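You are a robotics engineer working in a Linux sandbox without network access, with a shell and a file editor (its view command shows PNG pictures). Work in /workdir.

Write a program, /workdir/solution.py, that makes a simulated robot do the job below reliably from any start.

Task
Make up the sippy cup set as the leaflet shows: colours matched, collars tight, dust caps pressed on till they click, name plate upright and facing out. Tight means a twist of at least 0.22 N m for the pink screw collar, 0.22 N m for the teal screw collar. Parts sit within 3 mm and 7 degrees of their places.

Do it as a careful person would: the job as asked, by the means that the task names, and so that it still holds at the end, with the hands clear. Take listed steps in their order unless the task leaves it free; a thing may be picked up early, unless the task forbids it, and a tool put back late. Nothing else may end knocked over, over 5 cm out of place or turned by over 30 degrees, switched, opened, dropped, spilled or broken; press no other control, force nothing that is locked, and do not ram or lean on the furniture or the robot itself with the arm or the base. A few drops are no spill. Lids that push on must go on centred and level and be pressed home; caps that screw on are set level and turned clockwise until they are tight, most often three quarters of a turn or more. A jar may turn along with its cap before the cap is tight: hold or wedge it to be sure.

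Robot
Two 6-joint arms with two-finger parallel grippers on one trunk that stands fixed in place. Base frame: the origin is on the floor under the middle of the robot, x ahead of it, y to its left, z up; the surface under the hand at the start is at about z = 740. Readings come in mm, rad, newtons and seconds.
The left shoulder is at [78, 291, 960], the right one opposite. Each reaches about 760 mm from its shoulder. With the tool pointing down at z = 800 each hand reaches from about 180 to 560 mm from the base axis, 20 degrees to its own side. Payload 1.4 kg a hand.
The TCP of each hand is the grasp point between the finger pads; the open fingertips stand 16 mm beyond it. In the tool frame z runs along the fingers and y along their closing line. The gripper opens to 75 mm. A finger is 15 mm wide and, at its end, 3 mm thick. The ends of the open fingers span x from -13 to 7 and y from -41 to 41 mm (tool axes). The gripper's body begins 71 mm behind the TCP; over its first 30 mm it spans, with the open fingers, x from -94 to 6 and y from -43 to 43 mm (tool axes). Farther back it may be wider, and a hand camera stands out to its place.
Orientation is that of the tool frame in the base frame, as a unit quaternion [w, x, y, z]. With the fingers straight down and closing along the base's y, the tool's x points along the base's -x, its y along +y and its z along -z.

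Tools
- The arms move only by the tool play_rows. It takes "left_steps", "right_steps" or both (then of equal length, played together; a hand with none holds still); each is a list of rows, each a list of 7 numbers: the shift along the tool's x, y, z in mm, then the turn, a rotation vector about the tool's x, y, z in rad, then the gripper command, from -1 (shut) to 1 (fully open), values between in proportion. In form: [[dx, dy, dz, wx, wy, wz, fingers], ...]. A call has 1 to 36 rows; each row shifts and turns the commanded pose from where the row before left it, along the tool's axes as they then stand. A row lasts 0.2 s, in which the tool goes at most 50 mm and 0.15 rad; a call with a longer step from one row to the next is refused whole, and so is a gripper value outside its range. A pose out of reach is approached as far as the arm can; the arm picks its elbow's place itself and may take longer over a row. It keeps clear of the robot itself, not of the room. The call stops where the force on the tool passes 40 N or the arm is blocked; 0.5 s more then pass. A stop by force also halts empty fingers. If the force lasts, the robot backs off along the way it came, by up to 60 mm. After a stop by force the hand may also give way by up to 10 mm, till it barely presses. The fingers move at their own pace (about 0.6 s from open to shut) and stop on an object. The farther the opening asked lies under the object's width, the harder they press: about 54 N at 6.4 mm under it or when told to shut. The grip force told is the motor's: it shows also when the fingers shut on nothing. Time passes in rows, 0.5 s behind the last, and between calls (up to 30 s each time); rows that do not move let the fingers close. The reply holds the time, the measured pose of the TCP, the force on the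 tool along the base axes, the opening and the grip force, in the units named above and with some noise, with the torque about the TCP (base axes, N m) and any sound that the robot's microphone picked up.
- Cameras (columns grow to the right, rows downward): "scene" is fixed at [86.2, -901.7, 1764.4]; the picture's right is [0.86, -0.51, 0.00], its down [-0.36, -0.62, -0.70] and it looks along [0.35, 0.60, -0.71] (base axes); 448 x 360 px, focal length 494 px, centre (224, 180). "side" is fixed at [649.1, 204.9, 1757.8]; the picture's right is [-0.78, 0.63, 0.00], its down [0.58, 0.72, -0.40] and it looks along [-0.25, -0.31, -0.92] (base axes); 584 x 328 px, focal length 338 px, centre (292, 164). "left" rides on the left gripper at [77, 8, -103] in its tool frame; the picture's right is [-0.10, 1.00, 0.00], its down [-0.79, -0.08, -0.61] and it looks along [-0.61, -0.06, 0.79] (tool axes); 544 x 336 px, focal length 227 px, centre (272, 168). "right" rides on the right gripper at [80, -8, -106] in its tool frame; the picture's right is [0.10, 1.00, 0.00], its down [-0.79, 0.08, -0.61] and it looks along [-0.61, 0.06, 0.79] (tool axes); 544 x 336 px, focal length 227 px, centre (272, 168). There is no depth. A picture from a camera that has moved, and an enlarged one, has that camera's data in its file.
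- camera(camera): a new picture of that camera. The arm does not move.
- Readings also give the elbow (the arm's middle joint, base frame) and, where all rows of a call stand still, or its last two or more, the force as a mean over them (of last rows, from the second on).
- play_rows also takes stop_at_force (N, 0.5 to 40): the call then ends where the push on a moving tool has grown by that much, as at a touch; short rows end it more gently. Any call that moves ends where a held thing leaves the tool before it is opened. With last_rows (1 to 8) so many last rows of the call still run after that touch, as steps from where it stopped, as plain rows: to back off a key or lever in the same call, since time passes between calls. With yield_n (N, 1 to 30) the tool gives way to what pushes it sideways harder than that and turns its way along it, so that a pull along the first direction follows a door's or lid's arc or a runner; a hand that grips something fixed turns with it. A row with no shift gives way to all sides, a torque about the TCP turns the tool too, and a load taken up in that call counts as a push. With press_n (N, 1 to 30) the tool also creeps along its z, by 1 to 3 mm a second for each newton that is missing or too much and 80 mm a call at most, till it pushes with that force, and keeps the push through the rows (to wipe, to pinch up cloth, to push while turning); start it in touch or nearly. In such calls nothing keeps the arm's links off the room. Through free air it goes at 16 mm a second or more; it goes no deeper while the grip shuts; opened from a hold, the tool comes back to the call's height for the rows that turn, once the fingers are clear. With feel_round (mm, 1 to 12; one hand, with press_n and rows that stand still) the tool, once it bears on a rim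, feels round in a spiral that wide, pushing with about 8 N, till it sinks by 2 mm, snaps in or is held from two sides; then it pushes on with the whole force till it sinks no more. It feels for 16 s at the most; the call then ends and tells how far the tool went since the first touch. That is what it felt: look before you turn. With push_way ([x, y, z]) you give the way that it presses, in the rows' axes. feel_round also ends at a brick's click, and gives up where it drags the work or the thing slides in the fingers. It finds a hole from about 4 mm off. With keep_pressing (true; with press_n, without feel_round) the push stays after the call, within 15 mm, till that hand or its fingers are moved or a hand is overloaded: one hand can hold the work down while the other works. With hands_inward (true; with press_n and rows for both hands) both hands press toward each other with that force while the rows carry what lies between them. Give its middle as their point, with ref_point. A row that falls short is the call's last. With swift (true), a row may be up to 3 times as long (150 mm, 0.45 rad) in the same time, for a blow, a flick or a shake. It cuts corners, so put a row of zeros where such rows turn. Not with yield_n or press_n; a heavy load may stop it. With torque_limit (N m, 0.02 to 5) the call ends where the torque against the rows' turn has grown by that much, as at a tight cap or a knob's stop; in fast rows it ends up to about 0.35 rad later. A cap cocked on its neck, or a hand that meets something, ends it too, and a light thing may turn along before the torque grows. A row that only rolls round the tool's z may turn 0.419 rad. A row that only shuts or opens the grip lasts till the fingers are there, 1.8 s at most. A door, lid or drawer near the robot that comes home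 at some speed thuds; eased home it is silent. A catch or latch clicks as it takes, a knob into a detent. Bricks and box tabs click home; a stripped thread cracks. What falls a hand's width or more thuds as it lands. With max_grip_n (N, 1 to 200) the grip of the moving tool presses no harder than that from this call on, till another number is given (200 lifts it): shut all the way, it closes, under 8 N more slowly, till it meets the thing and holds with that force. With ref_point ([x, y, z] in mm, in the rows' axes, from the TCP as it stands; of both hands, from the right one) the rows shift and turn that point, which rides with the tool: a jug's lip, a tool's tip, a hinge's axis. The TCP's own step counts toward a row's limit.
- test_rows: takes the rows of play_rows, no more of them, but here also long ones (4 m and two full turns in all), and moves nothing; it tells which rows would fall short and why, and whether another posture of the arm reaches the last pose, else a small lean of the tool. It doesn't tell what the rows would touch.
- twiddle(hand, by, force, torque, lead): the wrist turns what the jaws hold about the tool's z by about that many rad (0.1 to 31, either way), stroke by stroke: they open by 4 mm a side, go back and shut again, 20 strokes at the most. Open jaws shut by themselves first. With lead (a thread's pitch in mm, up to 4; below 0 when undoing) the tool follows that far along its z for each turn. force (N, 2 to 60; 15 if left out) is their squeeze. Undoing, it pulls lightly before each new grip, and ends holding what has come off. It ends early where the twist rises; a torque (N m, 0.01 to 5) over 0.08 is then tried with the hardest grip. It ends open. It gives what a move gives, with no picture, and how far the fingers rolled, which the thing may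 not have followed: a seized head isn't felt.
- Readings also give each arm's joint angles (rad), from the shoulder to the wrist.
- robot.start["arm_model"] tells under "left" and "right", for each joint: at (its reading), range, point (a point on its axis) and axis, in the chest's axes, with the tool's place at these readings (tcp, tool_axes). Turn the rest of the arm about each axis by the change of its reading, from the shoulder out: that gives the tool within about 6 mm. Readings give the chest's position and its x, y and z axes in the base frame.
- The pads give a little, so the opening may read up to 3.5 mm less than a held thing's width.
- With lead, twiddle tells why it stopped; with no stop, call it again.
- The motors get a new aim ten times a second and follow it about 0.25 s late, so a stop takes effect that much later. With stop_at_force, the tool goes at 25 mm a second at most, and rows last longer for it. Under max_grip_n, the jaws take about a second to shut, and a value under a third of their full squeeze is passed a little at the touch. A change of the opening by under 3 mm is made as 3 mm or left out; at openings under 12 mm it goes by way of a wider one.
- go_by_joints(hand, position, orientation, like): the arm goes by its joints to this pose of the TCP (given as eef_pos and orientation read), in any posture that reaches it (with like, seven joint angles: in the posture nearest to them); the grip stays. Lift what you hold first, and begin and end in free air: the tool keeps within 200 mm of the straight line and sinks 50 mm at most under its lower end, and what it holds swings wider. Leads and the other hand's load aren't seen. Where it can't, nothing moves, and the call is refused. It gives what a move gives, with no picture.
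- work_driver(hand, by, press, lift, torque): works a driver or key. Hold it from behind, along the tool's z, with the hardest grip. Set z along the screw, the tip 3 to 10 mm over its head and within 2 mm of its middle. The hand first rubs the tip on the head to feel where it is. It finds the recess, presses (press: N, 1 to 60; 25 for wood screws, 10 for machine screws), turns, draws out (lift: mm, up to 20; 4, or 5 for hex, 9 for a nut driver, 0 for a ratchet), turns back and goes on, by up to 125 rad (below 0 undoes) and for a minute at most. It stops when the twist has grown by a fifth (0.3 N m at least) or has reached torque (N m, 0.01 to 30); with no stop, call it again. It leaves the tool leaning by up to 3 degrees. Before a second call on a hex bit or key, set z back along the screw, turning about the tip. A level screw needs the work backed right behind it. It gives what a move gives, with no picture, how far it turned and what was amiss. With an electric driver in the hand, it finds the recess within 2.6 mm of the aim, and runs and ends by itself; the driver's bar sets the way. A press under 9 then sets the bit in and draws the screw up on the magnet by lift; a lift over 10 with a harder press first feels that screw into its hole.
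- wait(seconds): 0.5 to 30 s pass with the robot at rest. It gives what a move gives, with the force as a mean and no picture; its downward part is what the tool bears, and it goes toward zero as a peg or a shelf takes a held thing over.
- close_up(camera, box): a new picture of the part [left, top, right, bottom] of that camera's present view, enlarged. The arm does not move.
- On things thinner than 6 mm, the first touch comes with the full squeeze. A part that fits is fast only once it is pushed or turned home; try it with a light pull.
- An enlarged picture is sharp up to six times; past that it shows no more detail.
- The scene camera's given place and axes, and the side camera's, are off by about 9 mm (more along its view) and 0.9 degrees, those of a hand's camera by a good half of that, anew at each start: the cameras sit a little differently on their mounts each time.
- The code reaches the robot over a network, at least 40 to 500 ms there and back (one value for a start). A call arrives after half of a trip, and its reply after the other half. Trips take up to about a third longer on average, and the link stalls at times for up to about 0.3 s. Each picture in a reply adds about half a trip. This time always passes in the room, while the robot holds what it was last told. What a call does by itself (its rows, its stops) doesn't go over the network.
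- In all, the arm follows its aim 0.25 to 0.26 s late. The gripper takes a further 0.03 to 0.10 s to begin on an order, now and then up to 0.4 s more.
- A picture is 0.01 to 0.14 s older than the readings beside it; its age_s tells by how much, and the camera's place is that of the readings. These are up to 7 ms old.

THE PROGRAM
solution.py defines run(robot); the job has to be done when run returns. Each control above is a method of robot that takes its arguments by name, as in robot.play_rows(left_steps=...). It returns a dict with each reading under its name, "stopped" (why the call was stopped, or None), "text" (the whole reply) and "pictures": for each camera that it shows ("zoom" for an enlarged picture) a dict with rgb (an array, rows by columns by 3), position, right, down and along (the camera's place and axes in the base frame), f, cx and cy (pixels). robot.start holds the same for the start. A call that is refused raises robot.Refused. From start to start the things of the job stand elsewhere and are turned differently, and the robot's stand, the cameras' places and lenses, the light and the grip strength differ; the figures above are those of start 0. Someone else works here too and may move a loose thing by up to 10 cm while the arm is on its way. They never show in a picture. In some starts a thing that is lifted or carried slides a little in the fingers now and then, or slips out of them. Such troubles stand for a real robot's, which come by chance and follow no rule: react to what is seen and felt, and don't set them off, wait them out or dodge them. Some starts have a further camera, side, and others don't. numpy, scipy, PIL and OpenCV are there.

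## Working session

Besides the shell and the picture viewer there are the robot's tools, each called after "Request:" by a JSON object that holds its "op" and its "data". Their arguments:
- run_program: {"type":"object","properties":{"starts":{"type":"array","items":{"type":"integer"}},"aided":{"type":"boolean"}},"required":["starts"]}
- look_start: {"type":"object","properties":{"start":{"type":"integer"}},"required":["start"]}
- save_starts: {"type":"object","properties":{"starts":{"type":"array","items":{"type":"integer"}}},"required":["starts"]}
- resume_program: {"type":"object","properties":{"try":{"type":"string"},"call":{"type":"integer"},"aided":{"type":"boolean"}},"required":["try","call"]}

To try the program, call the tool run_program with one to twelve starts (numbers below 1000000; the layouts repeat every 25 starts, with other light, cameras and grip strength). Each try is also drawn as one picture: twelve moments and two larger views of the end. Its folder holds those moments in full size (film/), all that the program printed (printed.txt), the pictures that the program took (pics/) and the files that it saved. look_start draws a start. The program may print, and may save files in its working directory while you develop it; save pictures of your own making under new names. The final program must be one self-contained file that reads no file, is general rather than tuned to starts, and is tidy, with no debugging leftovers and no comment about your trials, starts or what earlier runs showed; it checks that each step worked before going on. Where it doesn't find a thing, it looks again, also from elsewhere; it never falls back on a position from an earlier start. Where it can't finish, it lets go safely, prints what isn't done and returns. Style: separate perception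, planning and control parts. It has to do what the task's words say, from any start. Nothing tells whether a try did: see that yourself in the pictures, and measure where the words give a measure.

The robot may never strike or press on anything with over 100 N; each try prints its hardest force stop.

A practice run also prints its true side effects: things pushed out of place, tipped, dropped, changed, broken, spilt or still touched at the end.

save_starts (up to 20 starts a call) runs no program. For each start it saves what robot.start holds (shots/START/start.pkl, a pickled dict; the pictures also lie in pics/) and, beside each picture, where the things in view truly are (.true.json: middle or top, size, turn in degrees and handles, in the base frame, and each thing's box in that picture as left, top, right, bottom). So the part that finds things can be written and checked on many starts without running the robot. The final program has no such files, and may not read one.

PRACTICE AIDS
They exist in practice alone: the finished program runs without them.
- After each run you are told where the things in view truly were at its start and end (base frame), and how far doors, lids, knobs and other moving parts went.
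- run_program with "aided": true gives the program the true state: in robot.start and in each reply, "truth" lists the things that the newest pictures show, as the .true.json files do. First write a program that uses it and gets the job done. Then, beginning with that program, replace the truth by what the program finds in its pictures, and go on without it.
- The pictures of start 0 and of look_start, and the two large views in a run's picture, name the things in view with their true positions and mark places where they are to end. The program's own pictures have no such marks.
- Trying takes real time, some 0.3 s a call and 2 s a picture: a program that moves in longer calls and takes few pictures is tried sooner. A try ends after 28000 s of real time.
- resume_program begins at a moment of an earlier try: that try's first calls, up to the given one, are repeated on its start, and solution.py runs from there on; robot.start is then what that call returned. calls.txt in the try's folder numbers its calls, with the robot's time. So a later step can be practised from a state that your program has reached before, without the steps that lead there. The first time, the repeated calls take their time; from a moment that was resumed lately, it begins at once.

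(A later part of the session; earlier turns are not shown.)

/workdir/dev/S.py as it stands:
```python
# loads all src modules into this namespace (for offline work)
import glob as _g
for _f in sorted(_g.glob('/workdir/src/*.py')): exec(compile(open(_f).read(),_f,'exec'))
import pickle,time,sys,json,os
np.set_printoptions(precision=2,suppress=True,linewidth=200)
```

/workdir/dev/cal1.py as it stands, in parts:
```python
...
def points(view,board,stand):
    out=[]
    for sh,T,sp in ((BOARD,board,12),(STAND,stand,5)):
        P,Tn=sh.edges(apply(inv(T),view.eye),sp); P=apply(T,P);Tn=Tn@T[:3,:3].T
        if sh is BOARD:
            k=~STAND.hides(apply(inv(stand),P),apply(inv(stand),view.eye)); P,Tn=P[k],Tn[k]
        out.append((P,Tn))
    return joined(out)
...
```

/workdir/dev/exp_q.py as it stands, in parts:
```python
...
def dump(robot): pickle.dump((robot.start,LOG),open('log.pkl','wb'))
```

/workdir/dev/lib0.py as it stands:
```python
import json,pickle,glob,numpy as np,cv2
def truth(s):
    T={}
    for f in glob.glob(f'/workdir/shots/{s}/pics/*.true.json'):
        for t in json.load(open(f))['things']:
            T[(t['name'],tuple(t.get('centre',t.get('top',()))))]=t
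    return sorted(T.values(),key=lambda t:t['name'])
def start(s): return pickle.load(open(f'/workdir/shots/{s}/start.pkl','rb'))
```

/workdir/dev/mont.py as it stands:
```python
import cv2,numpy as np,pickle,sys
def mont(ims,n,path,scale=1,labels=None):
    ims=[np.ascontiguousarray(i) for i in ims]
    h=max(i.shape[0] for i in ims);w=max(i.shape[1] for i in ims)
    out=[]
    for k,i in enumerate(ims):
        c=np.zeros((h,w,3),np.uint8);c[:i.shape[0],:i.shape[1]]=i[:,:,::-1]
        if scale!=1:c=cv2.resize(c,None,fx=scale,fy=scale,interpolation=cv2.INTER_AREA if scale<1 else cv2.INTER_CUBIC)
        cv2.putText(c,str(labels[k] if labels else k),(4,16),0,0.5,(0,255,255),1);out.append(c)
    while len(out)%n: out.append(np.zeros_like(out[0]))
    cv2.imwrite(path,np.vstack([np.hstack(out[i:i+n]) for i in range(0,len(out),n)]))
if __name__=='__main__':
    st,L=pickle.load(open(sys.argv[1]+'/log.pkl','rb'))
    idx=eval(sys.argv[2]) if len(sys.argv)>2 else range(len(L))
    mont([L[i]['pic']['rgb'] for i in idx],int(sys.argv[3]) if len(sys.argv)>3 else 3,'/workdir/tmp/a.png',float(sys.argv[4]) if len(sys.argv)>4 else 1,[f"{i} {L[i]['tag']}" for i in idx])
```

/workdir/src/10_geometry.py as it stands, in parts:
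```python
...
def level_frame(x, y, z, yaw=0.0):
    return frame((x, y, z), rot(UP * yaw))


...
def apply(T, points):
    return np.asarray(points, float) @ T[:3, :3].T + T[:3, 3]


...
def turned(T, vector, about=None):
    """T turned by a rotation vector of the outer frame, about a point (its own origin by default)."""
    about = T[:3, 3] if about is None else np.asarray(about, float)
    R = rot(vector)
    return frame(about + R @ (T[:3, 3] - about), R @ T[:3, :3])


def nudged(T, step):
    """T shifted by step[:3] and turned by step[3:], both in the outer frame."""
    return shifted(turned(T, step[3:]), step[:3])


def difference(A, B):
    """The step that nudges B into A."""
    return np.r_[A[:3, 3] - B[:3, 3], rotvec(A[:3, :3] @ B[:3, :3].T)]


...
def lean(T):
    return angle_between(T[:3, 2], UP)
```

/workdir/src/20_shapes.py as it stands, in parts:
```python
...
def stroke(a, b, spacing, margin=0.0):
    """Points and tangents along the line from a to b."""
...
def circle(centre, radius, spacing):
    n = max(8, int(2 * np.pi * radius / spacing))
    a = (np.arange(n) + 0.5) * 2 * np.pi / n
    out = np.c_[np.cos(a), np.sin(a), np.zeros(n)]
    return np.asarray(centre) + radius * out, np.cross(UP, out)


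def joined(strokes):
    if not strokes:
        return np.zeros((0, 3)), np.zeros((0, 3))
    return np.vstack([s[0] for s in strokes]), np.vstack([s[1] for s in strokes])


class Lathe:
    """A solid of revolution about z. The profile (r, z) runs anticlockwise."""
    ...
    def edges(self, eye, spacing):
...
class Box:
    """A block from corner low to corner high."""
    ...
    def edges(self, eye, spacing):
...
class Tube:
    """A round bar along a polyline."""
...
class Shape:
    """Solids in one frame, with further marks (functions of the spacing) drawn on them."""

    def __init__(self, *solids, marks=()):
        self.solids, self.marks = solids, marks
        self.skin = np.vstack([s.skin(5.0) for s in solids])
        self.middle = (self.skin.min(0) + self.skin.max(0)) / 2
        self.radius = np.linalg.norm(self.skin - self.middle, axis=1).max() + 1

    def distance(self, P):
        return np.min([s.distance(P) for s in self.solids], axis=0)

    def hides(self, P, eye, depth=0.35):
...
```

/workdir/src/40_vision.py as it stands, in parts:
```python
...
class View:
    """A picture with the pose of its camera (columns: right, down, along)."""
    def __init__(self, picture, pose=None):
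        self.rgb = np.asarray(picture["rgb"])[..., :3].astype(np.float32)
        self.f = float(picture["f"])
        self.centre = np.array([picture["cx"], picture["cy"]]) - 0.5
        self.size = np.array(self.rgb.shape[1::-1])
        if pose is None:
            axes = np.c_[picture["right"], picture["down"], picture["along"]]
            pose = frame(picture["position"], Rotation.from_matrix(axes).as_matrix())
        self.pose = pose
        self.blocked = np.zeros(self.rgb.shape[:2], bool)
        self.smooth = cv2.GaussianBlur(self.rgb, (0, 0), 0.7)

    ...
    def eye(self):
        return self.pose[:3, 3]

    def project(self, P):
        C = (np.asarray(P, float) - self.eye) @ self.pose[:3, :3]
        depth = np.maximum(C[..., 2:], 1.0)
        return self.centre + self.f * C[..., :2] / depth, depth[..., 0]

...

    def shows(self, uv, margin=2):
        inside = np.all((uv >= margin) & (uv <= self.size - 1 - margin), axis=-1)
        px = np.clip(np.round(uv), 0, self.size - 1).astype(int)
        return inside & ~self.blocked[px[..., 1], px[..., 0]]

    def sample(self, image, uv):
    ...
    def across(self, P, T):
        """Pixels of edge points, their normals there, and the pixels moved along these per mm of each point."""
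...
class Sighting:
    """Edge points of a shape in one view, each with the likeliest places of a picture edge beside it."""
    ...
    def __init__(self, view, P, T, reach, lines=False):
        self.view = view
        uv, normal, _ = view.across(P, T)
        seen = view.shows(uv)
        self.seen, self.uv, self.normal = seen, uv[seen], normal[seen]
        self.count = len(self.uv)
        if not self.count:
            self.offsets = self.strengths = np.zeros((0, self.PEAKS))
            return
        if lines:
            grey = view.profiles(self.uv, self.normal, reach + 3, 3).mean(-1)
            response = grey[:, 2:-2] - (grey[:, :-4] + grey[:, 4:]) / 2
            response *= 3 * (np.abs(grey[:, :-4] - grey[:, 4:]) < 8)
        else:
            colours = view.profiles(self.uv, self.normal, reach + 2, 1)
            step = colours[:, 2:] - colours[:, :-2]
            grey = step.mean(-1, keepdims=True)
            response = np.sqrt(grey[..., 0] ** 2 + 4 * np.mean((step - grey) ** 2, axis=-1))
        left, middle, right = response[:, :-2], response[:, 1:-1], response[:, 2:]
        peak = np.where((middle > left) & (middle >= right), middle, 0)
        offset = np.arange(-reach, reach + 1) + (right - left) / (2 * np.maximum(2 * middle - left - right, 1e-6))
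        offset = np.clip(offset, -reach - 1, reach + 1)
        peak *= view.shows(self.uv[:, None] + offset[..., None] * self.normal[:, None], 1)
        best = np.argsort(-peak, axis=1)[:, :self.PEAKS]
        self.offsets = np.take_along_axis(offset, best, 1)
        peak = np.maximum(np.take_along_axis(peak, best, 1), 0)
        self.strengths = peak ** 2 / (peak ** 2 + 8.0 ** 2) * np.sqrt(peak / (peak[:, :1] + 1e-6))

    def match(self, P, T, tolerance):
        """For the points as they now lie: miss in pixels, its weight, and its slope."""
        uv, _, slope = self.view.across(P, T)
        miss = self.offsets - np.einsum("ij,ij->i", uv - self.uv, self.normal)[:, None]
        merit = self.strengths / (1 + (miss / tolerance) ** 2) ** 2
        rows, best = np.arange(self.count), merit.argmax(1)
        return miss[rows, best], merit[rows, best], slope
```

View /workdir/tmp/b.png

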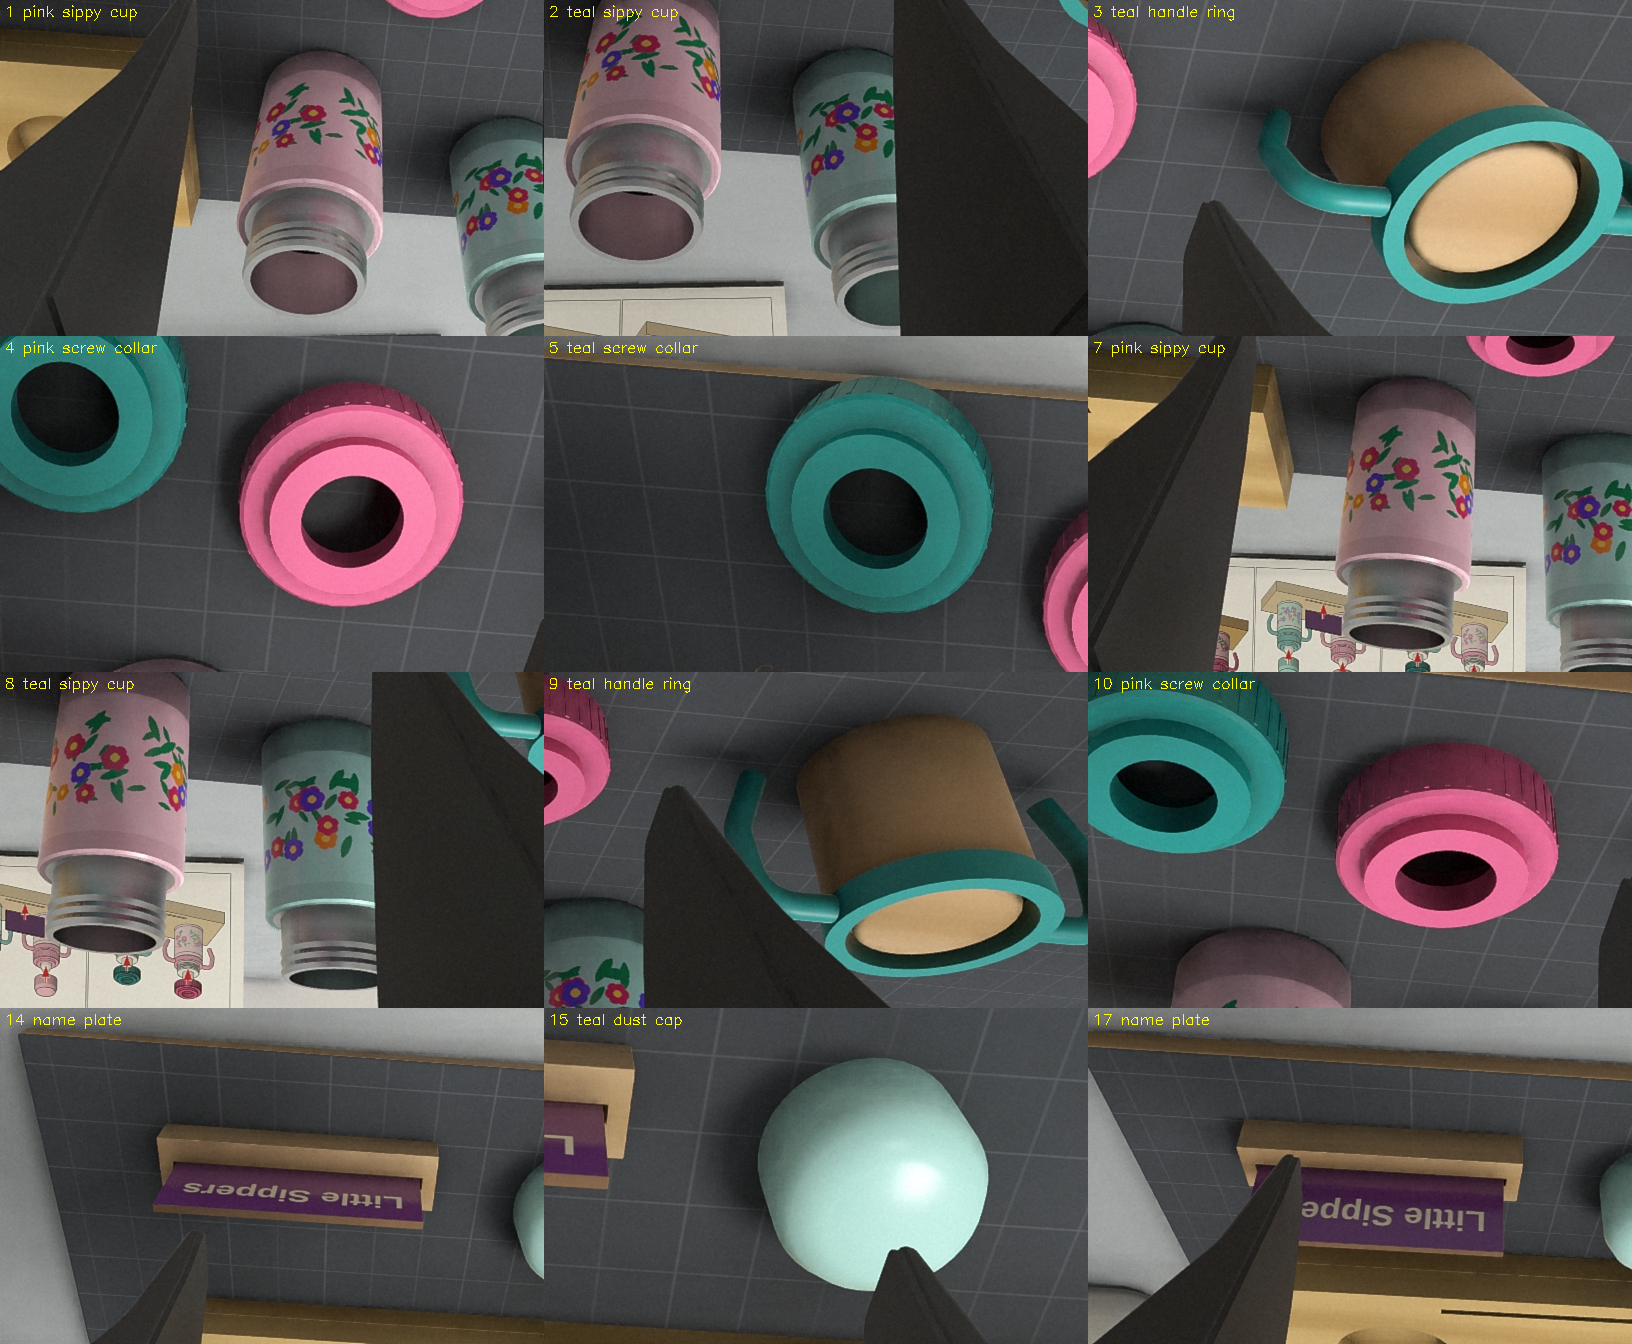

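View /workdir/tmp/a.png

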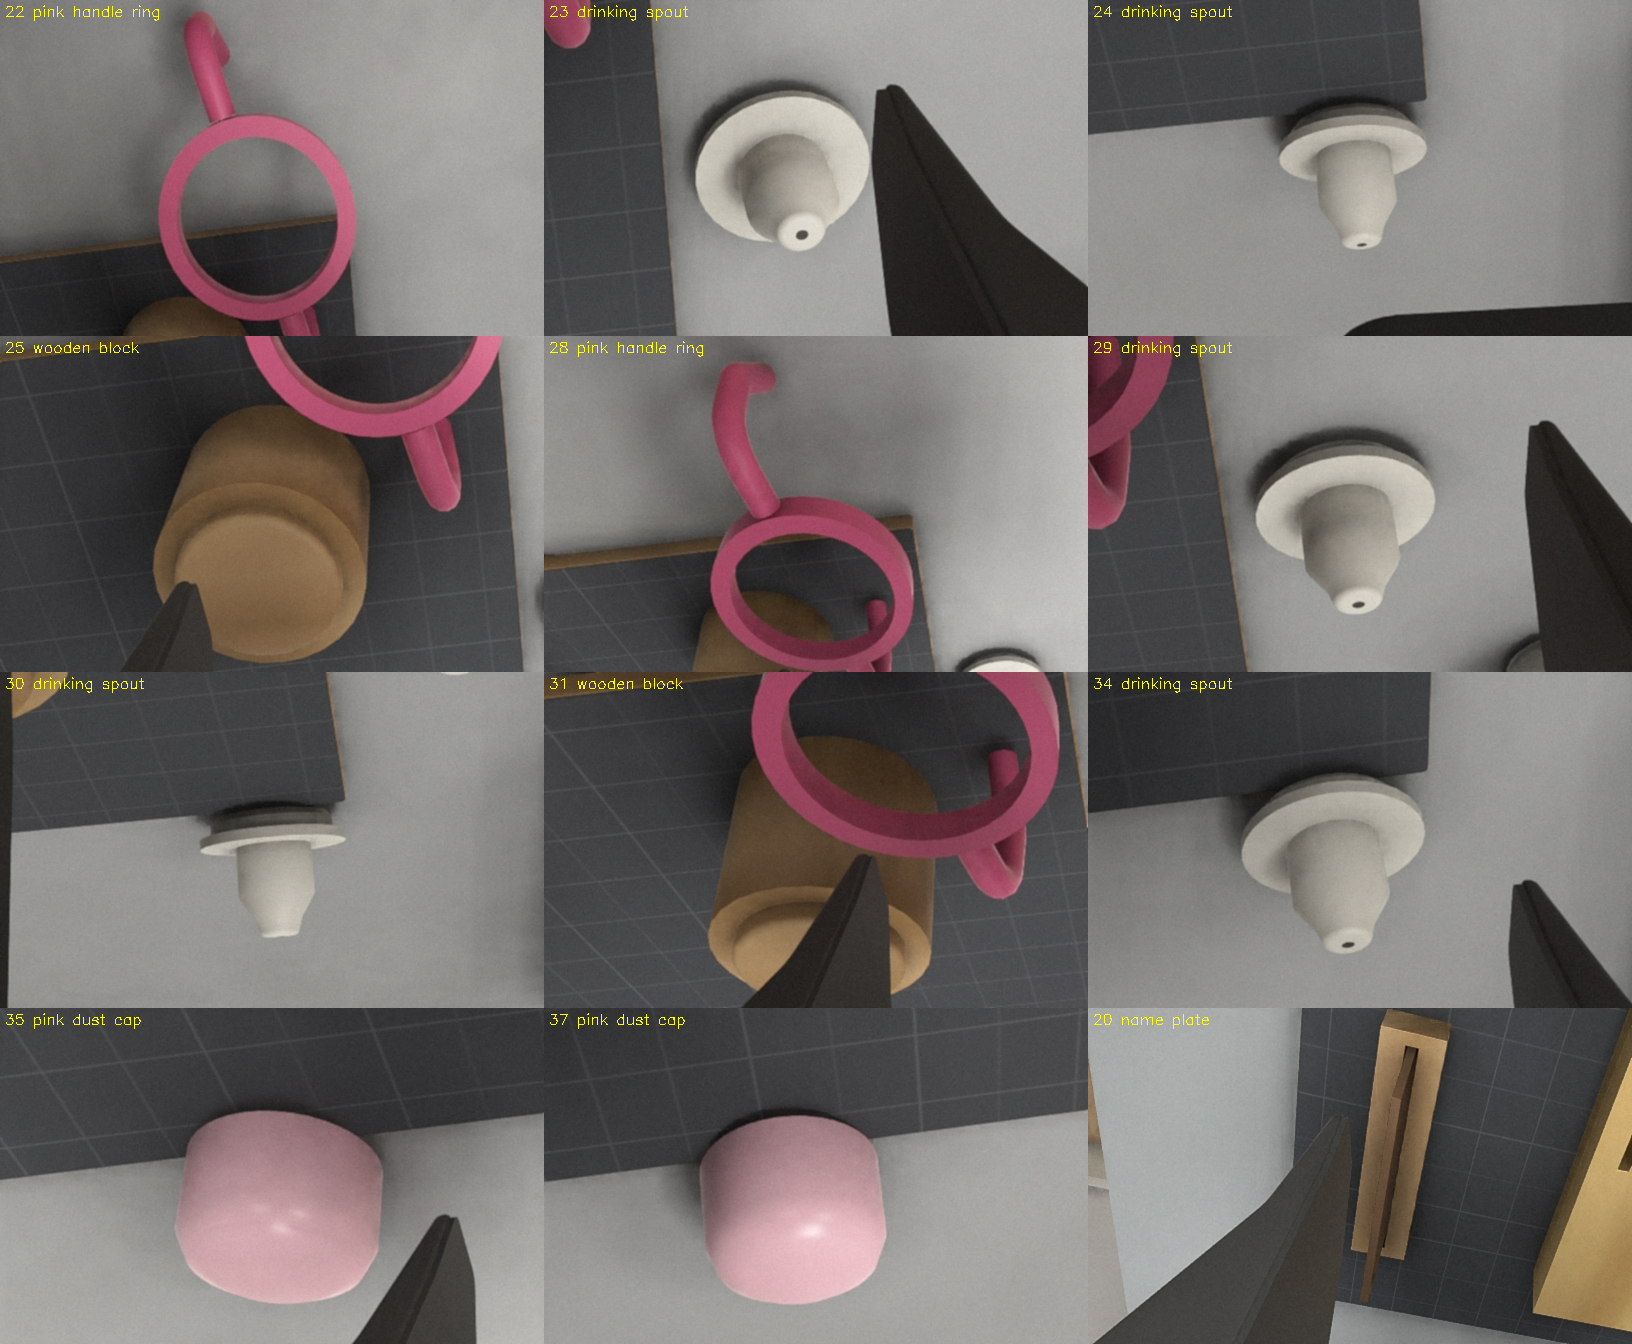

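```bash
cd /workdir && cat > src/30_models.py <<'EOF'
# ======================================================================
# The things of the job, each in its own frame with z up from its foot.
# ======================================================================

TABLE_Z = 740.0
BOARD_SIZE = (740.0, 220.0, 9.0)
BOARD_Z = TABLE_Z + BOARD_SIZE[2]
GRID = 20.0
STAND_SIZE = (250.0, 105.0, 26.0)
WELLS = {"pink": (-68.0, 7.0), "teal": (68.0, 7.0)}
WELL_RADIUS = 29.5
SLOT_Y, SLOT_HALF = -40.0, (45.5, 1.9)


def block(size, foot=0.0):
    return Box((-size[0] / 2, -size[1] / 2, foot), (size[0] / 2, size[1] / 2, foot + size[2]))


def stand_marks(spacing):
    top = STAND_SIZE[2]
    x, y = SLOT_HALF
    wells = [circle((wx, wy, top), WELL_RADIUS, spacing) for wx, wy in WELLS.values()]
    sides = [stroke((-x, SLOT_Y + s * y, top), (x, SLOT_Y + s * y, top), spacing) for s in (-1, 1)]
    ends = [stroke((s * x, SLOT_Y - y, top), (s * x, SLOT_Y + y, top), spacing) for s in (-1, 1)]
    return joined(wells + sides + ends)


def grid_marks():
    """The middle of every side of the board's squares."""
    x, y = (int(s / 2 / GRID) * GRID for s in BOARD_SIZE[:2])
    return joined([stroke((-x, v, 0), (x, v, 0), GRID) for v in np.arange(-y, y + 1, GRID)]
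                  + [stroke((v, -y, 0), (v, y, 0), GRID) for v in np.arange(-x, x + 1, GRID)])


BOARD = Shape(block(BOARD_SIZE, -BOARD_SIZE[2]), lines=grid_marks())
STAND = Shape(block(STAND_SIZE), marks=[stand_marks])
EOF
python3 - <<'EOF'
import re
s=open('/workdir/src/20_shapes.py').read()
s=s.replace('''    """Solids in one frame, with further marks (functions of the spacing) drawn on them."""

    def __init__(self, *solids, marks=()):
        self.solids, self.marks = solids, marks''','''    """Solids in one frame, with further edges (functions of the spacing) and thin lines drawn on them."""

    def __init__(self, *solids, marks=(), lines=None):
        self.solids, self.marks, self.lines = solids, marks, lines''')
open('/workdir/src/20_shapes.py','w').write(s)
EOF
cat >> src/40_vision.py <<'EOF'


class Thing:
    """A shape at a pose. The doubt is that pose's covariance, or None where it counts as exact."""

    def __init__(self, name, shape, pose, doubt=None):
        self.name, self.shape, self.pose, self.doubt = name, shape, pose, doubt

    @property
    def middle(self):
        return apply(self.pose, self.shape.middle)

    def distance(self, P):
        return self.shape.distance(apply(inv(self.pose), P))

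    def hides(self, P, eye):
        back = inv(self.pose)
        return self.shape.hides(apply(back, P), apply(back, eye))

    def pixel_size(self, view):
        """How many mm a pixel of the view covers on this thing."""
        return (self.distance(view.eye[None])[0] + min(self.shape.radius / 2, 40)) / view.f

    def outline(self, view, others=(), pixels=7, lines=False):
        """Points and tangents of the edges (or lines) that the view shows of this thing."""
        if lines:
            P, T = self.shape.lines
        else:
            P, T = self.shape.edges(apply(inv(self.pose), view.eye), pixels * self.pixel_size(view))
        P, T = apply(self.pose, P), T @ self.pose[:3, :3].T
        seen = view.shows(P)
        P, T = P[seen], T[seen]
        for other in others:
            if other is not self and len(P):
                seen = ~other.hides(P, view.eye)
                P, T = P[seen], T[seen]
        return P, T


def spread(shift, turn):
    """A pose covariance from standard deviations of the shift (mm) and the turn (degrees)."""
    return np.diag(np.r_[np.ones(3) * shift, np.ones(3) * turn * DEG] ** 2)


class Fit:
    """Moves things, and the camera if it is in doubt, until their edges lie on those of the pictures.

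    With a camera_doubt, all the views were taken from one place.
    """

    EDGE_WEIGHT = 1.0

    def __init__(self, views, things, others=(), camera_doubt=None, camera_prior=None):
        self.views, self.things, self.others = views, things, list(others)
        self.loose = [t for t in things if t.doubt is not None]
        self.moves_camera = camera_doubt is not None
        self.priors = [(t.pose, np.linalg.inv(t.doubt)) for t in self.loose]
        if self.moves_camera:
            self.priors.append((views[0].pose if camera_prior is None else camera_prior, np.linalg.inv(camera_doubt)))
        self.support, self.points = {}, {}

    def poses(self):
        return [t.pose for t in self.loose] + [self.views[0].pose] * self.moves_camera

    def run(self, reach, finest=0.0):
        """Looks for edges up to reach mm away, then ever nearer, down to a pixel or two."""
        pixel = min(t.pixel_size(v) for t in self.things for v in self.views)
        while True:
            sightings = self.sight(reach)
            for _ in range(4):
                self.step(sightings, reach / 3)
            if reach < max(2.5 * pixel, finest):
                return self
            reach /= 2.2

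    def sight(self, reach):
        sightings = []
        for view, thing in itertools.product(self.views, self.things):
            pixel, back = thing.pixel_size(view), inv(thing.pose)
            ruled = thing.shape.lines is not None and reach < GRID / 3
            for lines in (False, True)[:1 + ruled]:
                P, T = thing.outline(view, self.others, lines=lines)
                if len(P):
                    sighting = Sighting(view, P, T, int(np.clip(reach / pixel, 3, 40)), lines)
                    sightings.append((thing, sighting, apply(back, P), T @ back[:3, :3].T, pixel))
        return sightings

    def step(self, sightings, tolerance):
        size = 6 * len(self.priors)
        normal, pull = np.zeros((size, size)), np.zeros(size)
        self.support, self.points = dict.fromkeys(self.things, 0.0), dict.fromkeys(self.things, 0)
        for thing, sighting, P, T, pixel in sightings:
            P, T = apply(thing.pose, P), T @ thing.pose[:3, :3].T
            width = max(tolerance / pixel, 0.9)
            miss, merit, slope = sighting.match(P, T, width)
            self.support[thing] += merit.sum()
            self.points[thing] += len(merit)
            J = np.zeros((len(P), size))
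            if thing.doubt is not None:
                k = 6 * self.loose.index(thing)
                J[:, k:k + 6] = np.c_[slope, np.cross(P - thing.pose[:3, 3], slope)]
            if self.moves_camera:
                J[:, -6:] = -np.c_[slope, np.cross(P - sighting.view.eye, slope)]
            weight = self.EDGE_WEIGHT * merit / width
            normal += J.T @ (J * weight[:, None])
            pull += J.T @ (weight * miss)
        self.strain = 0.0
        for i, (pose, (prior, firmness)) in enumerate(zip(self.poses(), self.priors)):
            k, back = slice(6 * i, 6 * i + 6), difference(prior, pose)
            normal[k, k] += firmness
            pull[k] += firmness @ back
            self.strain += back @ firmness @ back
        self.covariance = np.linalg.inv(normal)
        steps = (self.covariance @ pull).reshape(-1, 6)
        for thing, step in zip(self.loose, steps):
            thing.pose = nudged(thing.pose, step)
        if self.moves_camera:
            pose = nudged(self.views[0].pose, steps[-1])
            for view in self.views:
                view.pose = pose

    def quality(self, thing):
        """The share of the thing's edge points that found their edge."""
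        return self.support[thing] / max(self.points[thing], 12)

    def doubt(self, thing=None):
        """What doubt is left about a thing, or else about the camera."""
        k = 6 * (len(self.loose) if thing is None else self.loose.index(thing))
        return self.covariance[k:k + 6, k:k + 6]
EOF
python3 - <<'EOF'
s=open('/workdir/src/40_vision.py').read()
s=s.replace('''    def shows(self, uv, margin=2):
        inside = np.all((uv >= margin) & (uv <= self.size - 1 - margin), axis=-1)
        px = np.clip(np.round(uv), 0, self.size - 1).astype(int)
        return inside & ~self.blocked[px[..., 1], px[..., 0]]
''','''    def contains(self, uv, margin=2):
        return np.all((uv >= margin) & (uv <= self.size - 1 - margin), axis=-1)

    def shows(self, P):
        """Which points are in the picture and not behind the fingers."""
        uv, depth = self.project(P)
        px = np.clip(np.round(uv), 0, self.size - 1).astype(int)
        behind = self.blocked[px[..., 1], px[..., 0]]
        if self.mount is not None:
            behind &= apply(self.mount @ inv(self.pose), P)[..., 0] < FINGER_FRONT
        return self.contains(uv) & (depth > 20) & ~behind
''')
s=s.replace('''        self.blocked = np.zeros(self.rgb.shape[:2], bool)
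''','''        self.blocked, self.mount = np.zeros(self.rgb.shape[:2], bool), None
''')
s=s.replace('''        uv, normal, _ = view.across(P, T)
        seen = view.shows(uv)
        self.seen, self.uv, self.normal = seen, uv[seen], normal[seen]
        self.count = len(self.uv)
        if not self.count:
            self.offsets = self.strengths = np.zeros((0, self.PEAKS))
            return
''','''        self.uv, self.normal, _ = view.across(P, T)
''')
s=s.replace("peak *= view.shows(self.uv","peak *= view.contains(self.uv").replace("np.arange(self.count), merit","np.arange(len(P)), merit")
open('/workdir/src/40_vision.py','w').write(s)
EOF
cat > dev/util.py <<'EOF'
exec(open('/workdir/dev/S.py').read())
from mont import mont
from lib0 import start,truth
def draw(view,P,col=(255,0,0),scale=1,im=None,r=10):
    if im is None: im=cv2.resize(np.clip(view.rgb,0,255).astype('u1'),None,fx=scale,fy=scale,interpolation=cv2.INTER_CUBIC)
    for u in (view.project(P)[0]+.5)*scale-.5:
        if abs(u).max()<5000: cv2.circle(im,(int(u[0]*16),int(u[1]*16)),r,col,-1,cv2.LINE_AA,4)
    return im
def overlay(view,things,others=(),scale=1,px=5):
    im=draw(view,np.zeros((0,3)),scale=scale)
    for t in things:
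        draw(view,t.outline(view,others,px)[0],(255,255,0),scale,im)
        if t.shape.lines is not None: draw(view,t.outline(view,others,lines=True)[0],(0,255,0),scale,im)
    return im
def quat(q): return Rotation.from_quat([q[1],q[2],q[3],q[0]]).as_matrix()
EOF
cat > dev/meas0.py <<'EOF'
from util import *
st,L=pickle.load(open('/workdir/runs/008_start0/log.pkl','rb'))
board=Thing('board',BOARD,level_frame(435,-115,749,-90*DEG));stand=Thing('stand',STAND,level_frame(486,-315,749,-90*DEG))
groups=[]
for i,l in enumerate(L):
    if l['tag']=='full': groups.append([i])
    else: groups[-1].append(i)
rng=np.random.default_rng(0);out={};ims=[]
corr={}
for g in groups:
    vs=[View(L[i]['pic']) for i in g];read=vs[0].pose;side=L[g[0]]['side'];best=None;t=time.time()
    for k in range(25):
        vs[0].pose=nudged(read@corr.get(side,np.eye(4)),rng.normal(size=6)*[5,5,5,.03,.03,.02]*(k>0)*(0.4 if side in corr else 1))
        f=Fit(vs[:1],[board,stand],[stand],spread(15,4),read).run(25)
        sc=sum(f.support.values())
        if best is None or sc>best[0]: best=(sc,vs[0].pose)
    for v in vs: v.pose=best[1]
    f=Fit(vs,[board,stand],[stand],spread(15,4),read).run(2)
    corr[side]=inv(read)@vs[0].pose
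    print(g[0],side,best[0],f.quality(board),f.quality(stand),difference(corr[side],np.eye(4))*[1,1,1,57,57,57],np.sqrt(np.diag(f.doubt()))*[1,1,1,57,57,57],time.time()-t)
    for i in g: out[i]=vs[0].pose
    ims.append(overlay(vs[0],[board,stand],[stand]))
pickle.dump((out,groups),open('/workdir/tmp/meas0.pkl','wb'));mont(ims,3,'/workdir/tmp/a.png')
EOF
cd dev && python3 meas0.py
```

```text
0 right 292.81180226028204 0.25947133289596935 0.4078282636347247 [-6.24 -2.21  8.57 -0.17 -2.68  0.03] [0.18 0.18 0.2  0.03 0.05 0.02] 1.6826088428497314
6 right 286.0298472351755 0.2331480363651634 0.43702135173811296 [-8.66 -3.73 11.37 -0.38 -2.35 -0.42] [0.07 0.19 0.19 0.02 0.03 0.03] 1.578453540802002
12 right 219.19361118680933 0.3303867991369541 0.5060853456936442 [-2.42  0.59  7.02  1.   -1.73  0.99] [0.21 0.28 0.21 0.04 0.05 0.03] 1.3035101890563965
16 right 228.74815082918045 0.31829572997442124 0.5199990082129972 [-1.83 -1.83  8.13  1.03 -1.37  1.19] [0.11 0.31 0.25 0.04 0.05 0.04] 1.3220415115356445
19 right 196.94677679993583 0.4091022748767589 0.7458430136984466 [ 0.43 -1.39  9.53 -0.8  -2.74  0.16] [0.36 0.3  0.23 0.06 0.08 0.04] 1.1161513328552246
21 left 110.70071224938353 0.32524735192673937 0.22568018491275785 [ -1.78  -0.88 -16.6    0.93   0.99   1.62] [0.17 0.3  0.32 0.05 0.05 0.02] 1.2086620330810547
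27 left 141.0704187743152 0.2948801936961131 0.15007049138892303 [ -2.7   -1.61 -16.42   1.37   0.83   1.62] [0.08 0.14 0.22 0.03 0.03 0.02] 1.2705202102661133
33 left 48.77510252670832 0.3655544158285875 0.0 [  6.61 -28.44  -6.39  -4.16  -0.01   1.6 ] [0.88 1.11 0.96 0.17 0.24 0.15] 0.8069357872009277
36 left 95.9440933557967 0.3403399305154481 0.11672331725271169 [ -3.2   -5.58 -17.88   0.3    1.33   2.26] [0.81 0.9  0.79 0.12 0.18 0.1 ] 0.8876938819885254
```

View /workdir/tmp/a.png

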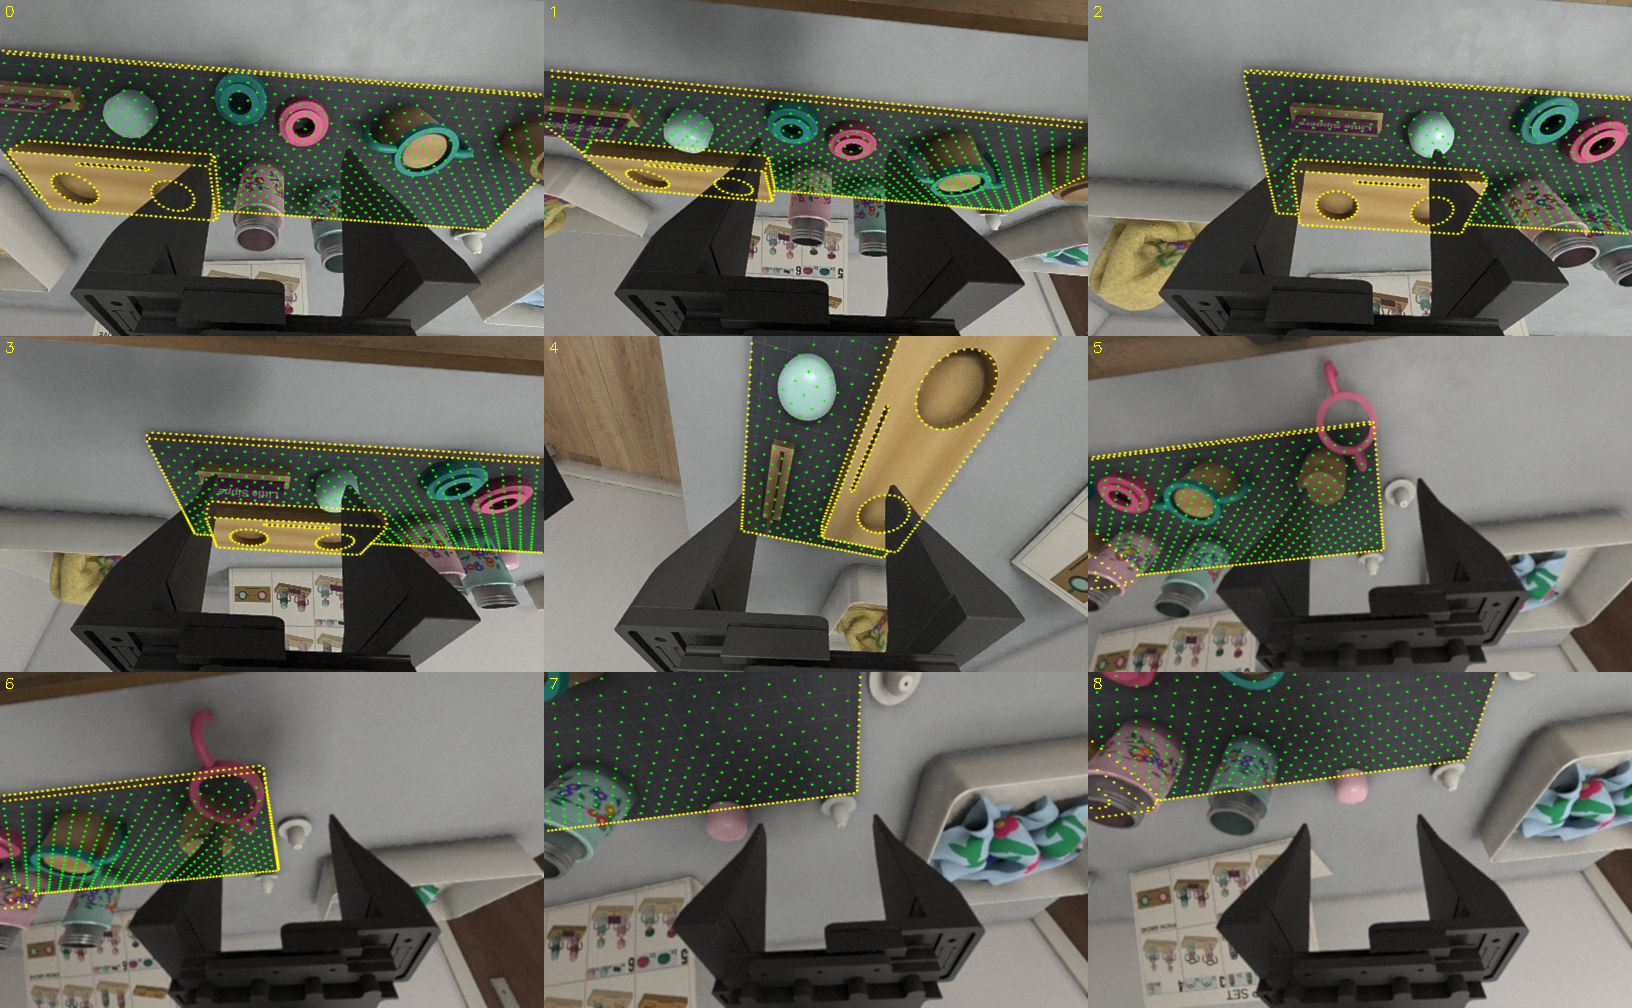

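```bash
cd /workdir && cat > dev/meas1.py <<'EOF'
from util import *
st,L=pickle.load(open('/workdir/runs/008_start0/log.pkl','rb'))
poses,groups=pickle.load(open('/workdir/tmp/meas0.pkl','rb'))
def cup(p):
    return Shape(Lathe([(0,0),(p['rb'],0),(29,p['hb']),(29,p['hs']-p['ch']),(29-p['cw'],p['hs']),(p['rn'],p['hs']),(p['rn'],110),(p['ri'],110),(p['ri'],80),(0,80)]))
def collar(p):
    return Shape(Lathe([(p['ri'],0),(p['ro'],0),(p['ro'],p['h1']-p['c']),(p['ro']-p['c'],p['h1']),(p['rs'],p['h1']),(p['rs'],p['h']),(p['rh'],p['h']),(p['rh'],p['hh']),(p['ri'],p['hh'])]))
def spout(p):
    return Shape(Lathe([(0,0),(p['rp'],0),(p['rp'],p['z1']),(p['rf'],p['z1']),(p['rf'],p['z2']),(p['rn'],p['z2']),(p['rn'],p['z3']),(p['r4'],p['z4']),(p['rt'],p['h']),(0,p['h'])]))
def cap(p):
    return Shape(Lathe([(0,0),(p['r0'],0),(p['r1'],p['z1']),(p['r2'],p['z2']),(p['r3'],p['z3']),(p['r4'],p['z4']),(0,34)]))
def ring(p):
    path=np.array([(27,0,p['z0']),(p['x1'],0,p['z1']),(p['x2'],0,p['z2']),(p['x3'],0,p['z3']),(p['x4'],0,p['z4'])])
    return Shape(Lathe([(p['ri'],54-p['t']),(29,54-p['t']),(29,54),(p['ri'],54)]),Tube(path,p['r']),Tube(path*[-1,1,1],p['r']))
def peg(p):
    return Shape(Lathe([(0,0),(27,0),(27,p['h1']),(p['rs'],p['h1']),(p['rs'],54-p['c']),(p['rs']-p['c'],54),(0,54)]))
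def holder(p):
    return Shape(block((p['l'],p['w'],p['h'])))
def plate(p): return Shape(block((p['l'],p['w'],p['h'])))
M={'cup':(cup,dict(rb=28,hb=1,hs=84,ch=1,cw=1.5,rn=22,ri=19.5),[((460,-123,749,0),[1,2,7,8]),((493,-25,749,0),[1,2,7,8])]),
'collar':(collar,dict(ri=23,ro=27.7,h1=16,c=1,rs=20.5,h=21,rh=12.5,hh=13),[((373,-80,749,0),[4,10]),((351,-151,749,0),[4,5,10,11])]),
'spout':(spout,dict(rp=18.5,z1=6,rf=22,z2=8.5,rn=11,z3=23,r4=6,z4=34,rt=5,h=36),[((428,285,740,0),[23,29]),((562,231,745,0),[24,30])]),
'cap':(cap,dict(r0=24,r1=24,z1=21,r2=21,z2=27,r3=16,z3=31,r4=8,z4=33.5),[((377,-276,749,0),[15,18]),((558,89,746,0),[37])]),
'ring':(ring,dict(ri=23,t=8,r=4,z0=50,x1=42,z1=49,x2=52,z2=38,x3=53,z3=20,x4=45,z4=3),[((373,39,752,-90),[3,9]),((311,226,743,11),[22,28,25,31])]),
'peg':(peg,dict(h1=49,rs=21,c=1),[((373,187,749,0),[25,31])]),
'holder':(holder,dict(l=104,w=18,h=10),[((365,-385,749,-90),[14,17,20])]),
'plate':(plate,dict(l=90,w=3,h=46),[((365,-385,749,-90),[14,17,20])])}
ims=[]
for name in sys.argv[1:]:
    make,p,insts=M[name];sh=make(p);T=[]
    for (x,y,z,yaw),idx in insts:
        vs=[View(L[i]['pic'],poses[i]) for i in idx];P0=level_frame(x,y,z,yaw*DEG);best=None
        flat=z in (749,740,752) and name!='plate'
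        for k in range(1 if flat else 30):
            t=Thing(name,sh,P0,spread((2,2,.15),(.3,.3,2)) if flat else spread(3,(12,12,3)))
            f=Fit(vs,[t])
            if k: t.pose=turned(P0,np.random.randn(3)*[.15,.15,.03],t.middle)
            f.run(6)
            if best is None or f.support[t]>best[0]: best=(f.support[t],t,f)
        T.append((best[1],best[2],vs))
    def score(p,tol):
        sh=make(p);tot=0
        for t,f,vs in T:
            th=Thing('',sh,t.pose)
            for v in vs:
                P,Tn=th.outline(v,pixels=4)
                if len(P): tot+=Sighting(v,P,Tn,int(tol*2+2)).match(P,Tn,tol)[1].sum()-.15*len(P)
        return tot
    for step,tol in ((1,5),(1,3),(.5,2),(.25,1.5),(.2,1.2),(.1,1.2)):
        s=score(p,tol)
        for k in p:
            for d in (step,-step):
                while True:
                    q=dict(p);q[k]=round(p[k]+d,2)
                    if q[k]<0.1: break
                    s2=score(q,tol)
                    if s2>s: p,s=q,s2
                    else: break
        for t,f,vs in T: t.shape=make(p);f.run(1.5)
    print(name,p)
    for t,f,vs in T:
        print('  ',t.middle,lean(t.pose)/DEG,f.quality(t))
        for v in vs[:3]: ims.append(overlay(v,[t]))
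mont(ims[:15],3,'/workdir/tmp/a.png')
EOF
cd dev && time python3 meas1.py cup collar spout
```

```text
cup {'rb': 27.0, 'hb': 3.45, 'hs': 86.1, 'ch': 1.25, 'cw': 1.0, 'rn': 22.3, 'ri': 19.5}
   [ 459.73 -123.02  804.23] 0.042070458043160244 0.6022198885238254
   [493.1  -24.82 804.11] 0.1004592569880837 0.4034664744730205
collar {'ri': 27.9, 'ro': 27.95, 'h1': 15.85, 'c': 1, 'rs': 20.4, 'h': 21, 'rh': 12.6, 'hh': 12.9}
   [372.45 -80.24 760.17] 0.3374061343601128 0.7267225685534027
   [ 350.54 -151.08  760.17] 0.2912198371751666 0.7064591840941068
spout {'rp': 17.45, 'z1': 5.6, 'rf': 22.3, 'z2': 8.7, 'rn': 11.5, 'z3': 23.35, 'r4': 5.6, 'z4': 34.2, 'rt': 5.2, 'h': 35.5}
   [428.36 285.34 758.29] 0.2069575266609546 0.5510582193484697
   [562.71 231.42 762.9 ] 17.69841866592165 0.5969207611272295
real	0m15.443s
user	0m15.013s
sys	0m0.256s
```

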